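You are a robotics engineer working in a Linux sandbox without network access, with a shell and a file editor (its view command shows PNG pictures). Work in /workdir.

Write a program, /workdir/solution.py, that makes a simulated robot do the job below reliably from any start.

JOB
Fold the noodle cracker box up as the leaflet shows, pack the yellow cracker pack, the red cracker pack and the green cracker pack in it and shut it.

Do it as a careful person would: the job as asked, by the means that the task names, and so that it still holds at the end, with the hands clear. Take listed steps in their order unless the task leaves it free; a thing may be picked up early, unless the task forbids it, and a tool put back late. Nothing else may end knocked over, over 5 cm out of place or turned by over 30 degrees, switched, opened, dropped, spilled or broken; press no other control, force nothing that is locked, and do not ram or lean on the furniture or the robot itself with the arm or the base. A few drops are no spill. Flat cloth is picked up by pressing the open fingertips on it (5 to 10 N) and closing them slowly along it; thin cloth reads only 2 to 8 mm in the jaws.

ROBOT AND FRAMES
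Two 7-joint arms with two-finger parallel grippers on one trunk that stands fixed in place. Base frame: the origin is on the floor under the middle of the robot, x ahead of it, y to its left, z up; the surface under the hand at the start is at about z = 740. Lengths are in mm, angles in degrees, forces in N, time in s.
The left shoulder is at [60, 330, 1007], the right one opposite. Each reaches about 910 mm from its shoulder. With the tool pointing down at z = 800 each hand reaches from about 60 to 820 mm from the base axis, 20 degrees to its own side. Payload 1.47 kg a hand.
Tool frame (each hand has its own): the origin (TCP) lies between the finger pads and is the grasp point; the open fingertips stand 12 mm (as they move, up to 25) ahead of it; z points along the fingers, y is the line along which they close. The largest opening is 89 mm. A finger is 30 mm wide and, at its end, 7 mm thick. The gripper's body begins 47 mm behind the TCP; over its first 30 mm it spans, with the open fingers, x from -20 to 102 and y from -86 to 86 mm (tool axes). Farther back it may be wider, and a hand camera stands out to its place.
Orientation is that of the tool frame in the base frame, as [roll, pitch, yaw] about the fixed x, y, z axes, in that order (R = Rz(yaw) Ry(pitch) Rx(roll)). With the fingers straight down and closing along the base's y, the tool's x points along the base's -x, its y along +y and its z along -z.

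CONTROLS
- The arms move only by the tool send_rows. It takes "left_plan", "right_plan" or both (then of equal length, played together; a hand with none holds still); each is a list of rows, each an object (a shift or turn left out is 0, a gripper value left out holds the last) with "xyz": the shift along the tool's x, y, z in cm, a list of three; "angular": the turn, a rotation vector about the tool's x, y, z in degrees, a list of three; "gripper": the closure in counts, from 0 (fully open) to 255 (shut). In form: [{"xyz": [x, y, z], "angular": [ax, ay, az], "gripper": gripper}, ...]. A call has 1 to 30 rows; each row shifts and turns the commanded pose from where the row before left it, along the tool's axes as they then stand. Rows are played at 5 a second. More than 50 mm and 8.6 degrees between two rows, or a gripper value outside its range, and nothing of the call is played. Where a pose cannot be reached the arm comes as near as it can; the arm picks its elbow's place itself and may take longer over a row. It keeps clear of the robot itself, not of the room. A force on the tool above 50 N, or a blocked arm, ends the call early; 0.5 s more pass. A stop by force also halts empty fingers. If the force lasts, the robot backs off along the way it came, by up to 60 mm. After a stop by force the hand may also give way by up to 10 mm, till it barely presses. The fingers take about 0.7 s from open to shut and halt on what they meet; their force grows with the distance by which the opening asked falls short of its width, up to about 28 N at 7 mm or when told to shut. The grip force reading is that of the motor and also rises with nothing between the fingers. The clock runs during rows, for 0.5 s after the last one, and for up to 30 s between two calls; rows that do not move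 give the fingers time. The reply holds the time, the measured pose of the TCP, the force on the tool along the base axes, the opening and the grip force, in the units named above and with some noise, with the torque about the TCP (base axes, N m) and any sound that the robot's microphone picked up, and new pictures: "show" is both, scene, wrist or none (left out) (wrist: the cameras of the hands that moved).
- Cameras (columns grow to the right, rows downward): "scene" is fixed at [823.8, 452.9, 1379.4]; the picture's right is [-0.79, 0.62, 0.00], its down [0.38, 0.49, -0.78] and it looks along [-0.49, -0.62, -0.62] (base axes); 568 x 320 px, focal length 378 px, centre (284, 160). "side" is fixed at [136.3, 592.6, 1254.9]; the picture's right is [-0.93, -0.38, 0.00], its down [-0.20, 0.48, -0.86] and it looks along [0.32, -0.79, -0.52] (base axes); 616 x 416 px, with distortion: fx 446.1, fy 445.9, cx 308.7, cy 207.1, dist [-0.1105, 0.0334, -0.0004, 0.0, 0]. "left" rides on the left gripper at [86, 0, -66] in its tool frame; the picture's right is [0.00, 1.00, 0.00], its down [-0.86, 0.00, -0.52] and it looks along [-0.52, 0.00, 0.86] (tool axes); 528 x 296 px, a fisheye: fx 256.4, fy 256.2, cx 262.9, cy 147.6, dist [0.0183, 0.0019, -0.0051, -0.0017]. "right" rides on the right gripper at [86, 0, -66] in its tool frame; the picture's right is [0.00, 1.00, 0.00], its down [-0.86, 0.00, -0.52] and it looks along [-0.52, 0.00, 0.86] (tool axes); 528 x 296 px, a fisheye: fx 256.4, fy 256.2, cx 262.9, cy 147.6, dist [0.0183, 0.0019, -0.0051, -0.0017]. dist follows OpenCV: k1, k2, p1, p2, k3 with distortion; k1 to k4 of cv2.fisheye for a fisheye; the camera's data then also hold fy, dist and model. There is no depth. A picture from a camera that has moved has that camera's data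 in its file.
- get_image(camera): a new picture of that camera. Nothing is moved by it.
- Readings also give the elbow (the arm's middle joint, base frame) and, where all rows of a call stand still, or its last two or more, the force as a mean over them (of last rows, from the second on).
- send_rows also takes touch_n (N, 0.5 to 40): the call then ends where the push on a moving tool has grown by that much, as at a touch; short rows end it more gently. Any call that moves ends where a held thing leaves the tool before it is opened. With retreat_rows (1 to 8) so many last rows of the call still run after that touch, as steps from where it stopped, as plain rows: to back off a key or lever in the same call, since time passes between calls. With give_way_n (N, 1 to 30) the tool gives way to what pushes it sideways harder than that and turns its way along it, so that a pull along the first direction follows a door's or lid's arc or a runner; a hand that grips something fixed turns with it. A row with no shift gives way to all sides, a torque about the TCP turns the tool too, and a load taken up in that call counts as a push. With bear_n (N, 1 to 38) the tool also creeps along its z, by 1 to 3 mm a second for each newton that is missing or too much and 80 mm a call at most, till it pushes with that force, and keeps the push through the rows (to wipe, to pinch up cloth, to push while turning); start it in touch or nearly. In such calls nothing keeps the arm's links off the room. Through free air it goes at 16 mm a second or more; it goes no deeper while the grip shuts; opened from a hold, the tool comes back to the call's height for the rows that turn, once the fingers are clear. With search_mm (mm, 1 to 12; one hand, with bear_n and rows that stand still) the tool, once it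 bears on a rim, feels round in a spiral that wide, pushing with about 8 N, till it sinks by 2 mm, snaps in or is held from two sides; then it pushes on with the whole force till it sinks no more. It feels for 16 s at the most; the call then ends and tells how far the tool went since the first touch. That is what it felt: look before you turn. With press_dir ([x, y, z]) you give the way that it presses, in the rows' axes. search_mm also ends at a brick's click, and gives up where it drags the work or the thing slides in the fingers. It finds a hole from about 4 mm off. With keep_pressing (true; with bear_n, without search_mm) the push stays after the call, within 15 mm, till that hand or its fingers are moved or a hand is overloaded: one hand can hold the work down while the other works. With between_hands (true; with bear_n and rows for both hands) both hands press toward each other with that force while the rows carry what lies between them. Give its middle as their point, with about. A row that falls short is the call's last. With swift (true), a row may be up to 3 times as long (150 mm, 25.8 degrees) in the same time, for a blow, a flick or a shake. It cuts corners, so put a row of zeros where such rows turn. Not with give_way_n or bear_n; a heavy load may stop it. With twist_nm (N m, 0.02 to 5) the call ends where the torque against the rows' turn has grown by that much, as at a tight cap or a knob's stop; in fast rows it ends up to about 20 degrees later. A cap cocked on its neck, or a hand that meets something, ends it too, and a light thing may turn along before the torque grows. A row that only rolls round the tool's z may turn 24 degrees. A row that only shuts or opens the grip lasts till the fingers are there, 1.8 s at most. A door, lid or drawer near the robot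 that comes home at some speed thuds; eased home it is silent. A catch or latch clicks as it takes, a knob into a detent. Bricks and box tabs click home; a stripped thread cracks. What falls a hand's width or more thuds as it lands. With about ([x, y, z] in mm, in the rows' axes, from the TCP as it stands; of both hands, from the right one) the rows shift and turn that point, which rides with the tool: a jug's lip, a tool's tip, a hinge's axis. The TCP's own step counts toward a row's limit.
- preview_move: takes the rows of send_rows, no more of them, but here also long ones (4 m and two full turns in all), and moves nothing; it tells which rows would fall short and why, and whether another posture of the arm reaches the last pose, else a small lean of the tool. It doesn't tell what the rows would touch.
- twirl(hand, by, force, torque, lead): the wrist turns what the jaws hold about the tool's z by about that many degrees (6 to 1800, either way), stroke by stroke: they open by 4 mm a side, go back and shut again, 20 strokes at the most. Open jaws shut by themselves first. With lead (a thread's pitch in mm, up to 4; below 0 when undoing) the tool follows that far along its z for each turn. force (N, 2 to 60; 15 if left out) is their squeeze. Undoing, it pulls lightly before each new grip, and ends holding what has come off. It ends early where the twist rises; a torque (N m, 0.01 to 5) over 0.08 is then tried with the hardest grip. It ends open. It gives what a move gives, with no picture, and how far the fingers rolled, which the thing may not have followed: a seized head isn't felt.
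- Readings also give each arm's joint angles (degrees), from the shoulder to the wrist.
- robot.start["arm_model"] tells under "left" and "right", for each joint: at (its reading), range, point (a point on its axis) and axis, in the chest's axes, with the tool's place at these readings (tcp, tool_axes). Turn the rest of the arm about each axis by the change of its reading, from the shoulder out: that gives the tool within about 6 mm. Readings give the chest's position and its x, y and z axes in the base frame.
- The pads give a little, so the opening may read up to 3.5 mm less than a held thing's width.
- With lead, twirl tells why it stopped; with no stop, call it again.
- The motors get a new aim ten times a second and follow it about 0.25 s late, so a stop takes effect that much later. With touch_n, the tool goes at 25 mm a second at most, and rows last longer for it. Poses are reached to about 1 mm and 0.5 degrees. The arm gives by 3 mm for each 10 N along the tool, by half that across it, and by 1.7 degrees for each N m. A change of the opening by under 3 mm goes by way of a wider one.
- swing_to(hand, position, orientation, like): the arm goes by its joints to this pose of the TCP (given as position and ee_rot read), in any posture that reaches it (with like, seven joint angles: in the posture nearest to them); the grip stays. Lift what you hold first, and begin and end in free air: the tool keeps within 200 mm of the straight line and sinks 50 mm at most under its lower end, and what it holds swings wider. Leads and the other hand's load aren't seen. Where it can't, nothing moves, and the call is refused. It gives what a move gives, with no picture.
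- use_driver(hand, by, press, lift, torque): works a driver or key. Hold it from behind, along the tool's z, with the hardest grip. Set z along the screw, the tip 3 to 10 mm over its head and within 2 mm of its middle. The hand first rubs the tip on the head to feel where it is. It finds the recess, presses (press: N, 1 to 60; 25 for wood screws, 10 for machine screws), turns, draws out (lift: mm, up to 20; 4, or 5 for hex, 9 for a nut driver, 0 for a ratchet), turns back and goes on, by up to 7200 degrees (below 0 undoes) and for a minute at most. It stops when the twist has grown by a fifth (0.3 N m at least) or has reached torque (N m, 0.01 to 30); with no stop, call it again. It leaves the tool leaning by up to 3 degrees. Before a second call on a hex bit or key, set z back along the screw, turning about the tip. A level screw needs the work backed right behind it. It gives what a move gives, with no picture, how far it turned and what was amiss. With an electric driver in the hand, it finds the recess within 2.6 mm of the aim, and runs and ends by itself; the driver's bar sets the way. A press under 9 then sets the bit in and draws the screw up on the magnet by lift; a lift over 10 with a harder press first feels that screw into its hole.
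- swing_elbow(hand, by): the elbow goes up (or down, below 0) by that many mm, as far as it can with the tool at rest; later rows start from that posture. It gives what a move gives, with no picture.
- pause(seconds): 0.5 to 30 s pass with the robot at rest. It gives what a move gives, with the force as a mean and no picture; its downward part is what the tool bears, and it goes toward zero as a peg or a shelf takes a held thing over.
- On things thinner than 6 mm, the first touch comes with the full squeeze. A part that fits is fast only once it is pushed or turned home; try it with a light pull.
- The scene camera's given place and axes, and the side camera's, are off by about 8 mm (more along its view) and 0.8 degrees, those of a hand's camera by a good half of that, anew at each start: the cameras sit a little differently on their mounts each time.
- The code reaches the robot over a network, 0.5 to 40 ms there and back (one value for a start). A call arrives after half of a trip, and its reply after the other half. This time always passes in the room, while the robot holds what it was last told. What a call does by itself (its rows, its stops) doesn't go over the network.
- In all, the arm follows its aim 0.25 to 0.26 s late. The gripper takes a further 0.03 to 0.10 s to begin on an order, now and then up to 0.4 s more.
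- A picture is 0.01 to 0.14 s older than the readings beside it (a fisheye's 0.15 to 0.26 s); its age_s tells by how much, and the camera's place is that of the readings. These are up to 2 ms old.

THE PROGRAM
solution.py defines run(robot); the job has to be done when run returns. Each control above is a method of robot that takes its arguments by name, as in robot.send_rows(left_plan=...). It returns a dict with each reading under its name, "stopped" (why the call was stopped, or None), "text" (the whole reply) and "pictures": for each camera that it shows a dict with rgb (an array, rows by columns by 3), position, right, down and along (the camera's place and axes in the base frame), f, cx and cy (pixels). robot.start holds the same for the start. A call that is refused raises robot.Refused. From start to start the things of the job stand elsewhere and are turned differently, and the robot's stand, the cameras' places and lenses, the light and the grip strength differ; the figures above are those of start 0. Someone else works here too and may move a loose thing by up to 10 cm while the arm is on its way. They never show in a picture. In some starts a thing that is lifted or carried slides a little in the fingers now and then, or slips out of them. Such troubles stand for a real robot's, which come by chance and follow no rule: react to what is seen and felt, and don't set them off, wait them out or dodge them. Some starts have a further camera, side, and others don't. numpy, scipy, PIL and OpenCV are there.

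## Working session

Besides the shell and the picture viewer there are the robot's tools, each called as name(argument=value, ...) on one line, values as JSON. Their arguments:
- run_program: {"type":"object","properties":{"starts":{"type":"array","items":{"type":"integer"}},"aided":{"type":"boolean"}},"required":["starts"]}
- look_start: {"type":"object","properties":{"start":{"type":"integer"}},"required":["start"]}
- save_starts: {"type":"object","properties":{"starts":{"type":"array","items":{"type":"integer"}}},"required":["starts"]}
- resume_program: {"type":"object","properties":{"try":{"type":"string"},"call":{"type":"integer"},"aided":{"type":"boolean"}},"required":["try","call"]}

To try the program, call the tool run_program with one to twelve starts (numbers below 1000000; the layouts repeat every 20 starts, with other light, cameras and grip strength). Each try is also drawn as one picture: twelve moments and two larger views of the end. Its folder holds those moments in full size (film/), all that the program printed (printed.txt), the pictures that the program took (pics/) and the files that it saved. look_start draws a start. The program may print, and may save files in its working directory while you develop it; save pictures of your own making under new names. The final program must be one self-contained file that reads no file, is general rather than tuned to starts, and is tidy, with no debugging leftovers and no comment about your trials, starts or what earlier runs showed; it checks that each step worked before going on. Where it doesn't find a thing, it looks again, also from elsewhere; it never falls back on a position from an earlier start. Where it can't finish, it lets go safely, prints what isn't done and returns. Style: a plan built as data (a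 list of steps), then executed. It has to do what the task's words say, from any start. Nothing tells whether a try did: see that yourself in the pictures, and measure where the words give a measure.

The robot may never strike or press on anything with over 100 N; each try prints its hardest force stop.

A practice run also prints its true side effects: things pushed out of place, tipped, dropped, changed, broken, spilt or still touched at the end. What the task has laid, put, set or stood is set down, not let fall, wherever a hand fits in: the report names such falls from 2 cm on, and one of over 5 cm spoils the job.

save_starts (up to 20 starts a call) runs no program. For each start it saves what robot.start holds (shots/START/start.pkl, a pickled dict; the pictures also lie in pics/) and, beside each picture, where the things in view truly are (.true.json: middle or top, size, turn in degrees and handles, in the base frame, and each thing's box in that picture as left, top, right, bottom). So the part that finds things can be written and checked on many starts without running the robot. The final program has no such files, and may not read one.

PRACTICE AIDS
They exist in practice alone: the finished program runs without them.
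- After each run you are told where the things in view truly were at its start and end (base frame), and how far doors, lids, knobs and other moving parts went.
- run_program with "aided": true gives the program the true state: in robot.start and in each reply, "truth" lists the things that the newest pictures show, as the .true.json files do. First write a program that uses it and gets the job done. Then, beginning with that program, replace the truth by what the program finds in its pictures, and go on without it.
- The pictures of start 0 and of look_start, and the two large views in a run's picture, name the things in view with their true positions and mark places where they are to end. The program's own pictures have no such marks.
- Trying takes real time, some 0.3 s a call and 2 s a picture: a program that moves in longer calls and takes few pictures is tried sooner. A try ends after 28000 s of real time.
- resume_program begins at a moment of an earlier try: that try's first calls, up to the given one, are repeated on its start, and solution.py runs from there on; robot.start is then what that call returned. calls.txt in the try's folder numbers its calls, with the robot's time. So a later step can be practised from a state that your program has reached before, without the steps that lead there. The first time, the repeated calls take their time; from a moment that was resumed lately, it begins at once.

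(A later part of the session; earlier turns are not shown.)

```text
truly, at the start (base frame, mm): noodle cracker box middle [450.0, -268.0, 741.0], turned 148.0 degrees; yellow cracker pack middle [365.0, 56.0, 750.0], turned -15.0 degrees; noodle cracker box inside top [449.0, -269.0, 743.0], turned 148.0 degrees; red cracker pack middle [417.0, 181.0, 750.0], turned 22.0 degrees; green cracker pack middle [625.0, 97.0, 750.0], turned -157.0 degrees; noodle cracker box right side middle [343.0, -201.0, 741.0], turned to 0.0 degrees (shut 90.0, open 0.0); noodle cracker box front wall middle [508.0, -174.0, 741.0], turned to -0.0 degrees (shut 90.0, open 0.0); noodle cracker box right front ear middle [403.0, -106.0, 741.0], turned to -0.0 degrees (shut 90.0, open 0.0); bamboo slat middle [405.0, 292.0, 756.0], turned 0.0 degrees; noodle cracker box wall top middle [523.0, -150.0, 741.0], turned to -0.0 degrees (shut 90.0, open 0.0); noodle cracker box inner wall middle [537.0, -128.0, 741.0], turned to -0.0 degrees (shut 90.0, open 0.0); noodle cracker box back wall middle [391.0, -362.0, 741.0], turned to -0.0 degrees (shut 90.0, open 0.0); noodle cracker box right back ear middle [285.0, -295.0, 741.0], turned to 0.0 degrees (shut 90.0, open 0.0); bamboo slat middle [405.0, 346.0, 756.0], turned 0.0 degrees; noodle cracker box left side middle [556.0, -334.0, 741.0], turned to 0.0 degrees (shut 90.0, open 0.0); noodle cracker box left front ear middle [616.0, -239.0, 741.0], turned to -0.0 degrees (shut 90.0, open 0.0)
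truly, at the end (base frame, mm): noodle cracker box middle [372.0, 80.0, 741.0], turned -174.0 degrees; yellow cracker pack middle [317.0, 71.0, 753.0], turned -83.0 degrees; noodle cracker box inside top [373.0, 79.0, 743.0], turned -174.0 degrees; red cracker pack middle [428.0, 83.0, 753.0], turned 92.0 degrees; green cracker pack middle [372.0, 79.0, 753.0], turned -84.0 degrees; noodle cracker box wall top middle [363.0, 163.0, 790.0], turned to 89.8 degrees (shut 90.0, open 0.0); noodle cracker box right lid wing middle [275.0, 68.0, 770.0], turned to 87.8 degrees (shut 90.0, open 0.0); noodle cracker box lid middle [373.0, 76.0, 789.0], turned to 90.2 degrees (shut 90.0, open 0.0); noodle cracker box right side middle [272.0, 69.0, 766.0], turned to 90.2 degrees (shut 90.0, open 0.0); noodle cracker box right front ear middle [291.0, 155.0, 765.0], turned to 89.6 degrees (shut 90.0, open 0.0); noodle cracker box lid flap middle [364.0, 153.0, 769.0], turned to 98.7 degrees (shut 90.0, open 0.0); noodle cracker box front wall middle [363.0, 167.0, 766.0], turned to 89.4 degrees (shut 90.0, open 0.0); noodle cracker box inner wall middle [364.0, 159.0, 766.0], turned to 89.4 degrees (shut 90.0, open 0.0); noodle cracker box right back ear middle [308.0, -11.0, 765.0], turned to 89.8 degrees (shut 90.0, open 0.0); noodle cracker box left front ear middle [435.0, 171.0, 766.0], turned to 89.6 degrees (shut 90.0, open 0.0); noodle cracker box back wall middle [382.0, -6.0, 766.0], turned to 90.3 degrees (shut 90.0, open 0.0)
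truly, parts that move: noodle cracker box right side turns from 90 (shut) to 0 (open) degrees: 0 at the start, 0 to 157 on the way, 90.2 at the end; noodle cracker box front wall turns from 90 (shut) to 0 (open) degrees: -0 at the start, -0.2 to 90.7 on the way, 89.4 at the end; noodle cracker box right front ear turns from 90 (shut) to 0 (open) degrees: -0 at the start, -66.3 to 168.2 on the way, 89.6 at the end; noodle cracker box wall top turns from 90 (shut) to 0 (open) degrees: -0 at the start, -0.2 to 91.3 on the way, 89.8 at the end; noodle cracker box inner wall turns from 90 (shut) to 0 (open) degrees: -0 at the start, -0 to 140.3 on the way, 89.4 at the end; noodle cracker box back wall turns from 90 (shut) to 0 (open) degrees: -0 at the start, -1.7 to 90.5 on the way, 90.3 at the end; noodle cracker box right back ear turns from 90 (shut) to 0 (open) degrees: 0 at the start, -66.2 to 165.4 on the way, 89.8 at the end; noodle cracker box left side turns from 90 (shut) to 0 (open) degrees: 0 at the start, 0 to 158.3 on the way, 89.9 at the end
The box is packed and shut.

start 305: the program ran to its end; ended at 1151 s after 831 calls; force stops 0; side effects: none; picture: runs/084_start305/film.png
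truly, at the start (base frame, mm): noodle cracker box middle [482.0, -188.0, 741.0], turned 149.0 degrees; yellow cracker pack middle [352.0, 91.0, 750.0], turned -175.0 degrees; noodle cracker box inside top [481.0, -190.0, 743.0], turned 149.0 degrees; red cracker pack middle [407.0, 201.0, 750.0], turned -161.0 degrees; green cracker pack middle [579.0, 80.0, 750.0], turned 115.0 degrees; noodle cracker box right side middle [374.0, -124.0, 741.0], turned to 0.0 degrees (shut 90.0, open 0.0); noodle cracker box back wall middle [425.0, -283.0, 741.0], turned to -0.0 degrees (shut 90.0, open 0.0); noodle cracker box right back ear middle [318.0, -218.0, 741.0], turned to 0.0 degrees (shut 90.0, open 0.0); noodle cracker box front wall middle [539.0, -93.0, 741.0], turned to -0.0 degrees (shut 90.0, open 0.0); noodle cracker box right front ear middle [432.0, -27.0, 741.0], turned to -0.0 degrees (shut 90.0, open 0.0); noodle cracker box wall top middle [553.0, -69.0, 741.0], turned to -0.0 degrees (shut 90.0, open 0.0); noodle cracker box left side middle [590.0, -252.0, 741.0], turned to 0.0 degrees (shut 90.0, open 0.0); noodle cracker box inner wall middle [566.0, -46.0, 741.0], turned to -0.0 degrees (shut 90.0, open 0.0); bamboo slat middle [405.0, 292.0, 756.0], turned 0.0 degrees; noodle cracker box left back ear middle [533.0, -347.0, 741.0], turned to 0.0 degrees (shut 90.0, open 0.0); noodle cracker box lid middle [371.0, -374.0, 741.0], turned to 0.0 degrees (shut 90.0, open 0.0)
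truly, at the end (base frame, mm): noodle cracker box middle [375.0, 84.0, 741.0], turned -173.0 degrees; yellow cracker pack middle [319.0, 76.0, 753.0], turned -81.0 degrees; noodle cracker box inside top [375.0, 83.0, 743.0], turned -173.0 degrees; red cracker pack middle [430.0, 90.0, 753.0], turned -85.0 degrees; green cracker pack middle [375.0, 85.0, 753.0], turned 97.0 degrees; noodle cracker box wall top middle [365.0, 167.0, 790.0], turned to 90.1 degrees (shut 90.0, open 0.0); noodle cracker box right lid wing middle [278.0, 71.0, 770.0], turned to 87.9 degrees (shut 90.0, open 0.0); noodle cracker box lid middle [376.0, 80.0, 789.0], turned to 90.5 degrees (shut 90.0, open 0.0); noodle cracker box right side middle [275.0, 72.0, 766.0], turned to 90.7 degrees (shut 90.0, open 0.0); noodle cracker box right front ear middle [293.0, 158.0, 765.0], turned to 89.6 degrees (shut 90.0, open 0.0); noodle cracker box front wall middle [364.0, 171.0, 766.0], turned to 89.4 degrees (shut 90.0, open 0.0); noodle cracker box lid flap middle [366.0, 157.0, 768.0], turned to 99.1 degrees (shut 90.0, open 0.0); noodle cracker box inner wall middle [365.0, 163.0, 766.0], turned to 89.0 degrees (shut 90.0, open 0.0); noodle cracker box right back ear middle [312.0, -7.0, 765.0], turned to 89.7 degrees (shut 90.0, open 0.0); noodle cracker box left front ear middle [436.0, 176.0, 765.0], turned to 89.6 degrees (shut 90.0, open 0.0); noodle cracker box back wall middle [386.0, -1.0, 766.0], turned to 90.2 degrees (shut 90.0, open 0.0)
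truly, parts that move: noodle cracker box right side turns from 90 (shut) to 0 (open) degrees: 0 at the start, 0 to 158.4 on the way, 90.7 at the end; noodle cracker box back wall turns from 90 (shut) to 0 (open) degrees: -0 at the start, -1.1 to 90.5 on the way, 90.2 at the end; noodle cracker box right back ear turns from 90 (shut) to 0 (open) degrees: 0 at the start, -70.6 to 164.3 on the way, 89.7 at the end; noodle cracker box front wall turns from 90 (shut) to 0 (open) degrees: -0 at the start, -0.1 to 90.7 on the way, 89.4 at the end; noodle cracker box right front ear turns from 90 (shut) to 0 (open) degrees: -0 at the start, -70.7 to 166.5 on the way, 89.6 at the end; noodle cracker box wall top turns from 90 (shut) to 0 (open) degrees: -0 at the start, -6.1 to 91.6 on the way, 90.1 at the end; noodle cracker box left side turns from 90 (shut) to 0 (open) degrees: 0 at the start, -0.1 to 158 on the way, 90.7 at the end; noodle cracker box inner wall turns from 90 (shut) to 0 (open) degrees: -0 at the start, -0 to 140.8 on the way, 89 at the end
The box is packed and shut.

start 310: the program ran to its end; ended at 1153 s after 800 calls; force stops 0; side effects: none; picture: runs/084_start310/film.png
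truly, at the start (base frame, mm): noodle cracker box middle [372.0, -185.0, 741.0], turned -170.0 degrees; yellow cracker pack middle [296.0, 74.0, 750.0], turned -15.0 degrees; noodle cracker box inside top [372.0, -187.0, 743.0], turned -170.0 degrees; red cracker pack middle [264.0, 200.0, 750.0], turned -85.0 degrees; green cracker pack middle [550.0, 171.0, 750.0], turned -65.0 degrees; noodle cracker box left back ear middle [514.0, -273.0, 741.0], turned to 0.0 degrees (shut 90.0, open 0.0); noodle cracker box back wall middle [390.0, -294.0, 741.0], turned to -0.0 degrees (shut 90.0, open 0.0); noodle cracker box left side middle [495.0, -164.0, 741.0], turned to 0.0 degrees (shut 90.0, open 0.0); noodle cracker box left lid wing middle [522.0, -382.0, 741.0], turned to 0.0 degrees (shut 90.0, open 0.0); dowel cap middle [555.0, 330.0, 749.0], turned 90.0 degrees; noodle cracker box lid middle [408.0, -398.0, 741.0], turned to 0.0 degrees (shut 90.0, open 0.0); dowel cap middle [500.0, 330.0, 749.0], turned 90.0 degrees; box leaflet middle [715.0, -230.0, 873.0], turned -106.0 degrees; dowel cap middle [555.0, 385.0, 749.0], turned 90.0 degrees; dowel cap middle [500.0, 385.0, 749.0], turned 90.0 degrees; noodle cracker box right back ear middle [266.0, -315.0, 741.0], turned to 0.0 degrees (shut 90.0, open 0.0)
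truly, at the end (base frame, mm): noodle cracker box middle [374.0, 79.0, 741.0], turned -175.0 degrees; yellow cracker pack middle [316.0, 72.0, 753.0], turned -81.0 degrees; noodle cracker box inside top [374.0, 78.0, 743.0], turned -175.0 degrees; red cracker pack middle [428.0, 81.0, 753.0], turned -88.0 degrees; green cracker pack middle [372.0, 78.0, 753.0], turned -84.0 degrees; noodle cracker box wall top middle [366.0, 163.0, 790.0], turned to 89.6 degrees (shut 90.0, open 0.0); noodle cracker box right lid wing middle [277.0, 69.0, 770.0], turned to 87.9 degrees (shut 90.0, open 0.0); noodle cracker box lid middle [374.0, 75.0, 789.0], turned to 90.1 degrees (shut 90.0, open 0.0); noodle cracker box right side middle [273.0, 70.0, 766.0], turned to 90.6 degrees (shut 90.0, open 0.0); noodle cracker box right front ear middle [294.0, 156.0, 765.0], turned to 89.6 degrees (shut 90.0, open 0.0); noodle cracker box lid flap middle [367.0, 153.0, 769.0], turned to 98.7 degrees (shut 90.0, open 0.0); noodle cracker box front wall middle [366.0, 166.0, 766.0], turned to 89.4 degrees (shut 90.0, open 0.0); noodle cracker box inner wall middle [367.0, 159.0, 766.0], turned to 89.6 degrees (shut 90.0, open 0.0); noodle cracker box right back ear middle [307.0, -10.0, 765.0], turned to 89.8 degrees (shut 90.0, open 0.0); noodle cracker box left front ear middle [438.0, 169.0, 765.0], turned to 89.6 degrees (shut 90.0, open 0.0); bamboo slat middle [355.0, 292.0, 756.0], turned 0.0 degrees
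truly, parts that move: noodle cracker box left back ear turns from 90 (shut) to 0 (open) degrees: 0 at the start, -62 to 164.2 on the way, 89.8 at the end; noodle cracker box back wall turns from 90 (shut) to 0 (open) degrees: -0 at the start, -1.2 to 90.5 on the way, 90.3 at the end; noodle cracker box left side turns from 90 (shut) to 0 (open) degrees: 0 at the start, 0 to 156 on the way, 90.5 at the end; noodle cracker box left lid wing turns from 90 (shut) to 0 (open) degrees: 0 at the start, -0.7 to 105.3 on the way, 87.9 at the end; noodle cracker box lid turns from 90 (shut) to 0 (open) degrees: 0 at the start, -0.4 to 90.2 on the way, 90.1 at the end; noodle cracker box right back ear turns from 90 (shut) to 0 (open) degrees: 0 at the start, -66 to 165.7 on the way, 89.8 at the end; noodle cracker box left front ear turns from 90 (shut) to 0 (open) degrees: -0 at the start, -62 to 167.9 on the way, 89.6 at the end; noodle cracker box right side turns from 90 (shut) to 0 (open) degrees: 0 at the start, 0 to 156.9 on the way, 90.6 at the end
Could not pack the red pack: stopped in row 17 (left hand): the held thing left the tool; the commanded pose is now the measured one.
The box is packed and shut.

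start 319: the program ran to its end; ended at 1077 s after 766 calls; force stops 0; side effects: none; picture: runs/084_start319/film.png
truly, at the start (base frame, mm): noodle cracker box middle [370.0, -202.0, 741.0], turned -171.0 degrees; yellow cracker pack middle [357.0, 48.0, 750.0], turned 2.0 degrees; noodle cracker box inside top [370.0, -203.0, 743.0], turned -171.0 degrees; red cracker pack middle [306.0, 154.0, 750.0], turned -17.0 degrees; green cracker pack middle [552.0, 100.0, 750.0], turned 29.0 degrees; bamboo slat middle [355.0, 242.0, 756.0], turned 0.0 degrees; dowel cap middle [500.0, 280.0, 749.0], turned 90.0 degrees; noodle cracker box left side middle [494.0, -182.0, 741.0], turned to 0.0 degrees (shut 90.0, open 0.0); bamboo slat middle [355.0, 296.0, 756.0], turned 0.0 degrees; dowel cap middle [555.0, 280.0, 749.0], turned 90.0 degrees; noodle cracker box back wall middle [387.0, -311.0, 741.0], turned to -0.0 degrees (shut 90.0, open 0.0); noodle cracker box front wall middle [353.0, -92.0, 741.0], turned to -0.0 degrees (shut 90.0, open 0.0); noodle cracker box left back ear middle [511.0, -291.0, 741.0], turned to 0.0 degrees (shut 90.0, open 0.0); noodle cracker box inner wall middle [344.0, -39.0, 741.0], turned to -0.0 degrees (shut 90.0, open 0.0); noodle cracker box left front ear middle [476.0, -71.0, 741.0], turned to -0.0 degrees (shut 90.0, open 0.0); dowel cap middle [500.0, 335.0, 749.0], turned 90.0 degrees
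truly, at the end (base frame, mm): noodle cracker box middle [372.0, 82.0, 741.0], turned -174.0 degrees; yellow cracker pack middle [317.0, 75.0, 753.0], turned 95.0 degrees; noodle cracker box inside top [372.0, 81.0, 743.0], turned -174.0 degrees; red cracker pack middle [427.0, 86.0, 753.0], turned -86.0 degrees; green cracker pack middle [372.0, 80.0, 753.0], turned 96.0 degrees; noodle cracker box wall top middle [364.0, 165.0, 790.0], turned to 89.8 degrees (shut 90.0, open 0.0); noodle cracker box right lid wing middle [275.0, 71.0, 770.0], turned to 87.9 degrees (shut 90.0, open 0.0); noodle cracker box lid middle [373.0, 78.0, 789.0], turned to 90.1 degrees (shut 90.0, open 0.0); noodle cracker box right side middle [271.0, 72.0, 766.0], turned to 90.6 degrees (shut 90.0, open 0.0); noodle cracker box lid flap middle [365.0, 155.0, 769.0], turned to 99.6 degrees (shut 90.0, open 0.0); noodle cracker box front wall middle [364.0, 169.0, 766.0], turned to 89.4 degrees (shut 90.0, open 0.0); noodle cracker box right front ear middle [292.0, 158.0, 765.0], turned to 89.6 degrees (shut 90.0, open 0.0); noodle cracker box inner wall middle [364.0, 162.0, 766.0], turned to 89.4 degrees (shut 90.0, open 0.0); noodle cracker box right back ear middle [307.0, -8.0, 765.0], turned to 89.8 degrees (shut 90.0, open 0.0); bamboo slat middle [355.0, 242.0, 756.0], turned 0.0 degrees; noodle cracker box left front ear middle [436.0, 172.0, 765.0], turned to 89.6 degrees (shut 90.0, open 0.0)
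truly, parts that move: noodle cracker box left side turns from 90 (shut) to 0 (open) degrees: 0 at the start, 0 to 157.2 on the way, 90.6 at the end; noodle cracker box back wall turns from 90 (shut) to 0 (open) degrees: -0 at the start, -1.7 to 90.5 on the way, 90.3 at the end; noodle cracker box front wall turns from 90 (shut) to 0 (open) degrees: -0 at the start, -0.1 to 90.7 on the way, 89.4 at the end; noodle cracker box left back ear turns from 90 (shut) to 0 (open) degrees: 0 at the start, -66 to 167.9 on the way, 89.8 at the end; noodle cracker box inner wall turns from 90 (shut) to 0 (open) degrees: -0 at the start, -0 to 140.3 on the way, 89.4 at the end; noodle cracker box left front ear turns from 90 (shut) to 0 (open) degrees: -0 at the start, -66 to 164.1 on the way, 89.6 at the end; noodle cracker box wall top turns from 90 (shut) to 0 (open) degrees: -0 at the start, -0.2 to 91.2 on the way, 89.8 at the end; noodle cracker box right side turns from 90 (shut) to 0 (open) degrees: 0 at the start, 0 to 157.5 on the way, 90.6 at the end
The box is packed and shut.
```

```bash
cd /workdir && cmp solution.py dev/final_084.py && echo same && wc -l solution.py && ls runs | tail -15 && ls runs/084_start316 && python3 -m py_compile solution.py && echo ok
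```

```text
same
1910 solution.py
083_start18
083_start3
083_start6
084_start300
084_start301
084_start304
084_start305
084_start307
084_start310
084_start311
084_start313
084_start314
084_start316
084_start318
084_start319
calls.txt
film
film.png
pics
printed.txt
solution.py
ok
```

View /workdir/runs/084_start316/film.png

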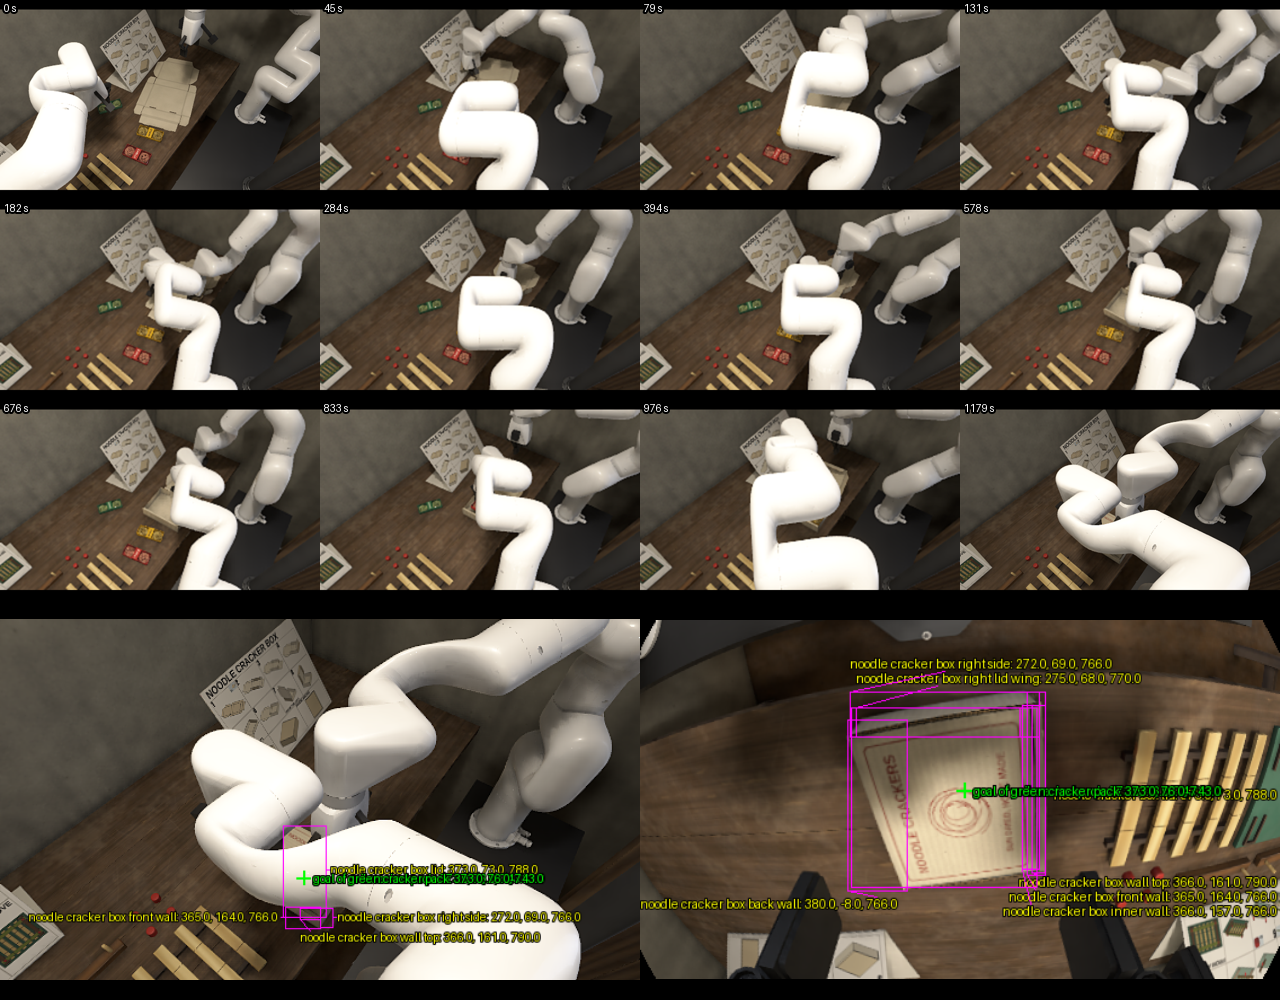

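```bash
cd /workdir && for d in runs/084_start*; do echo "== $d"; tail -n 4 $d/printed.txt; cmp $d/solution.py solution.py; done
```

```text
== runs/084_start300
The box is packed and shut.
== runs/084_start301
The box is packed and shut.
== runs/084_start304
Could not pack the yellow pack: stopped in row 13 (left hand): the held thing left the tool; the commanded pose is now the measured one.
The box is packed and shut.
== runs/084_start305
The box is packed and shut.
== runs/084_start307
The box is packed and shut.
== runs/084_start310
Could not pack the red pack: stopped in row 17 (left hand): the held thing left the tool; the commanded pose is now the measured one.
The box is packed and shut.
== runs/084_start311
The box is packed and shut.
== runs/084_start313
Could not pack the green pack: stopped in row 12 (left hand): the held thing left the tool; the commanded pose is now the measured one.
The box is packed and shut.
== runs/084_start314
The box is packed and shut.
== runs/084_start316
Could not pack the green pack: stopped in row 3 (left hand): the held thing left the tool; the commanded pose is now the measured one.
The box is packed and shut.
== runs/084_start318
The box is packed and shut.
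== runs/084_start319
The box is packed and shut.
```

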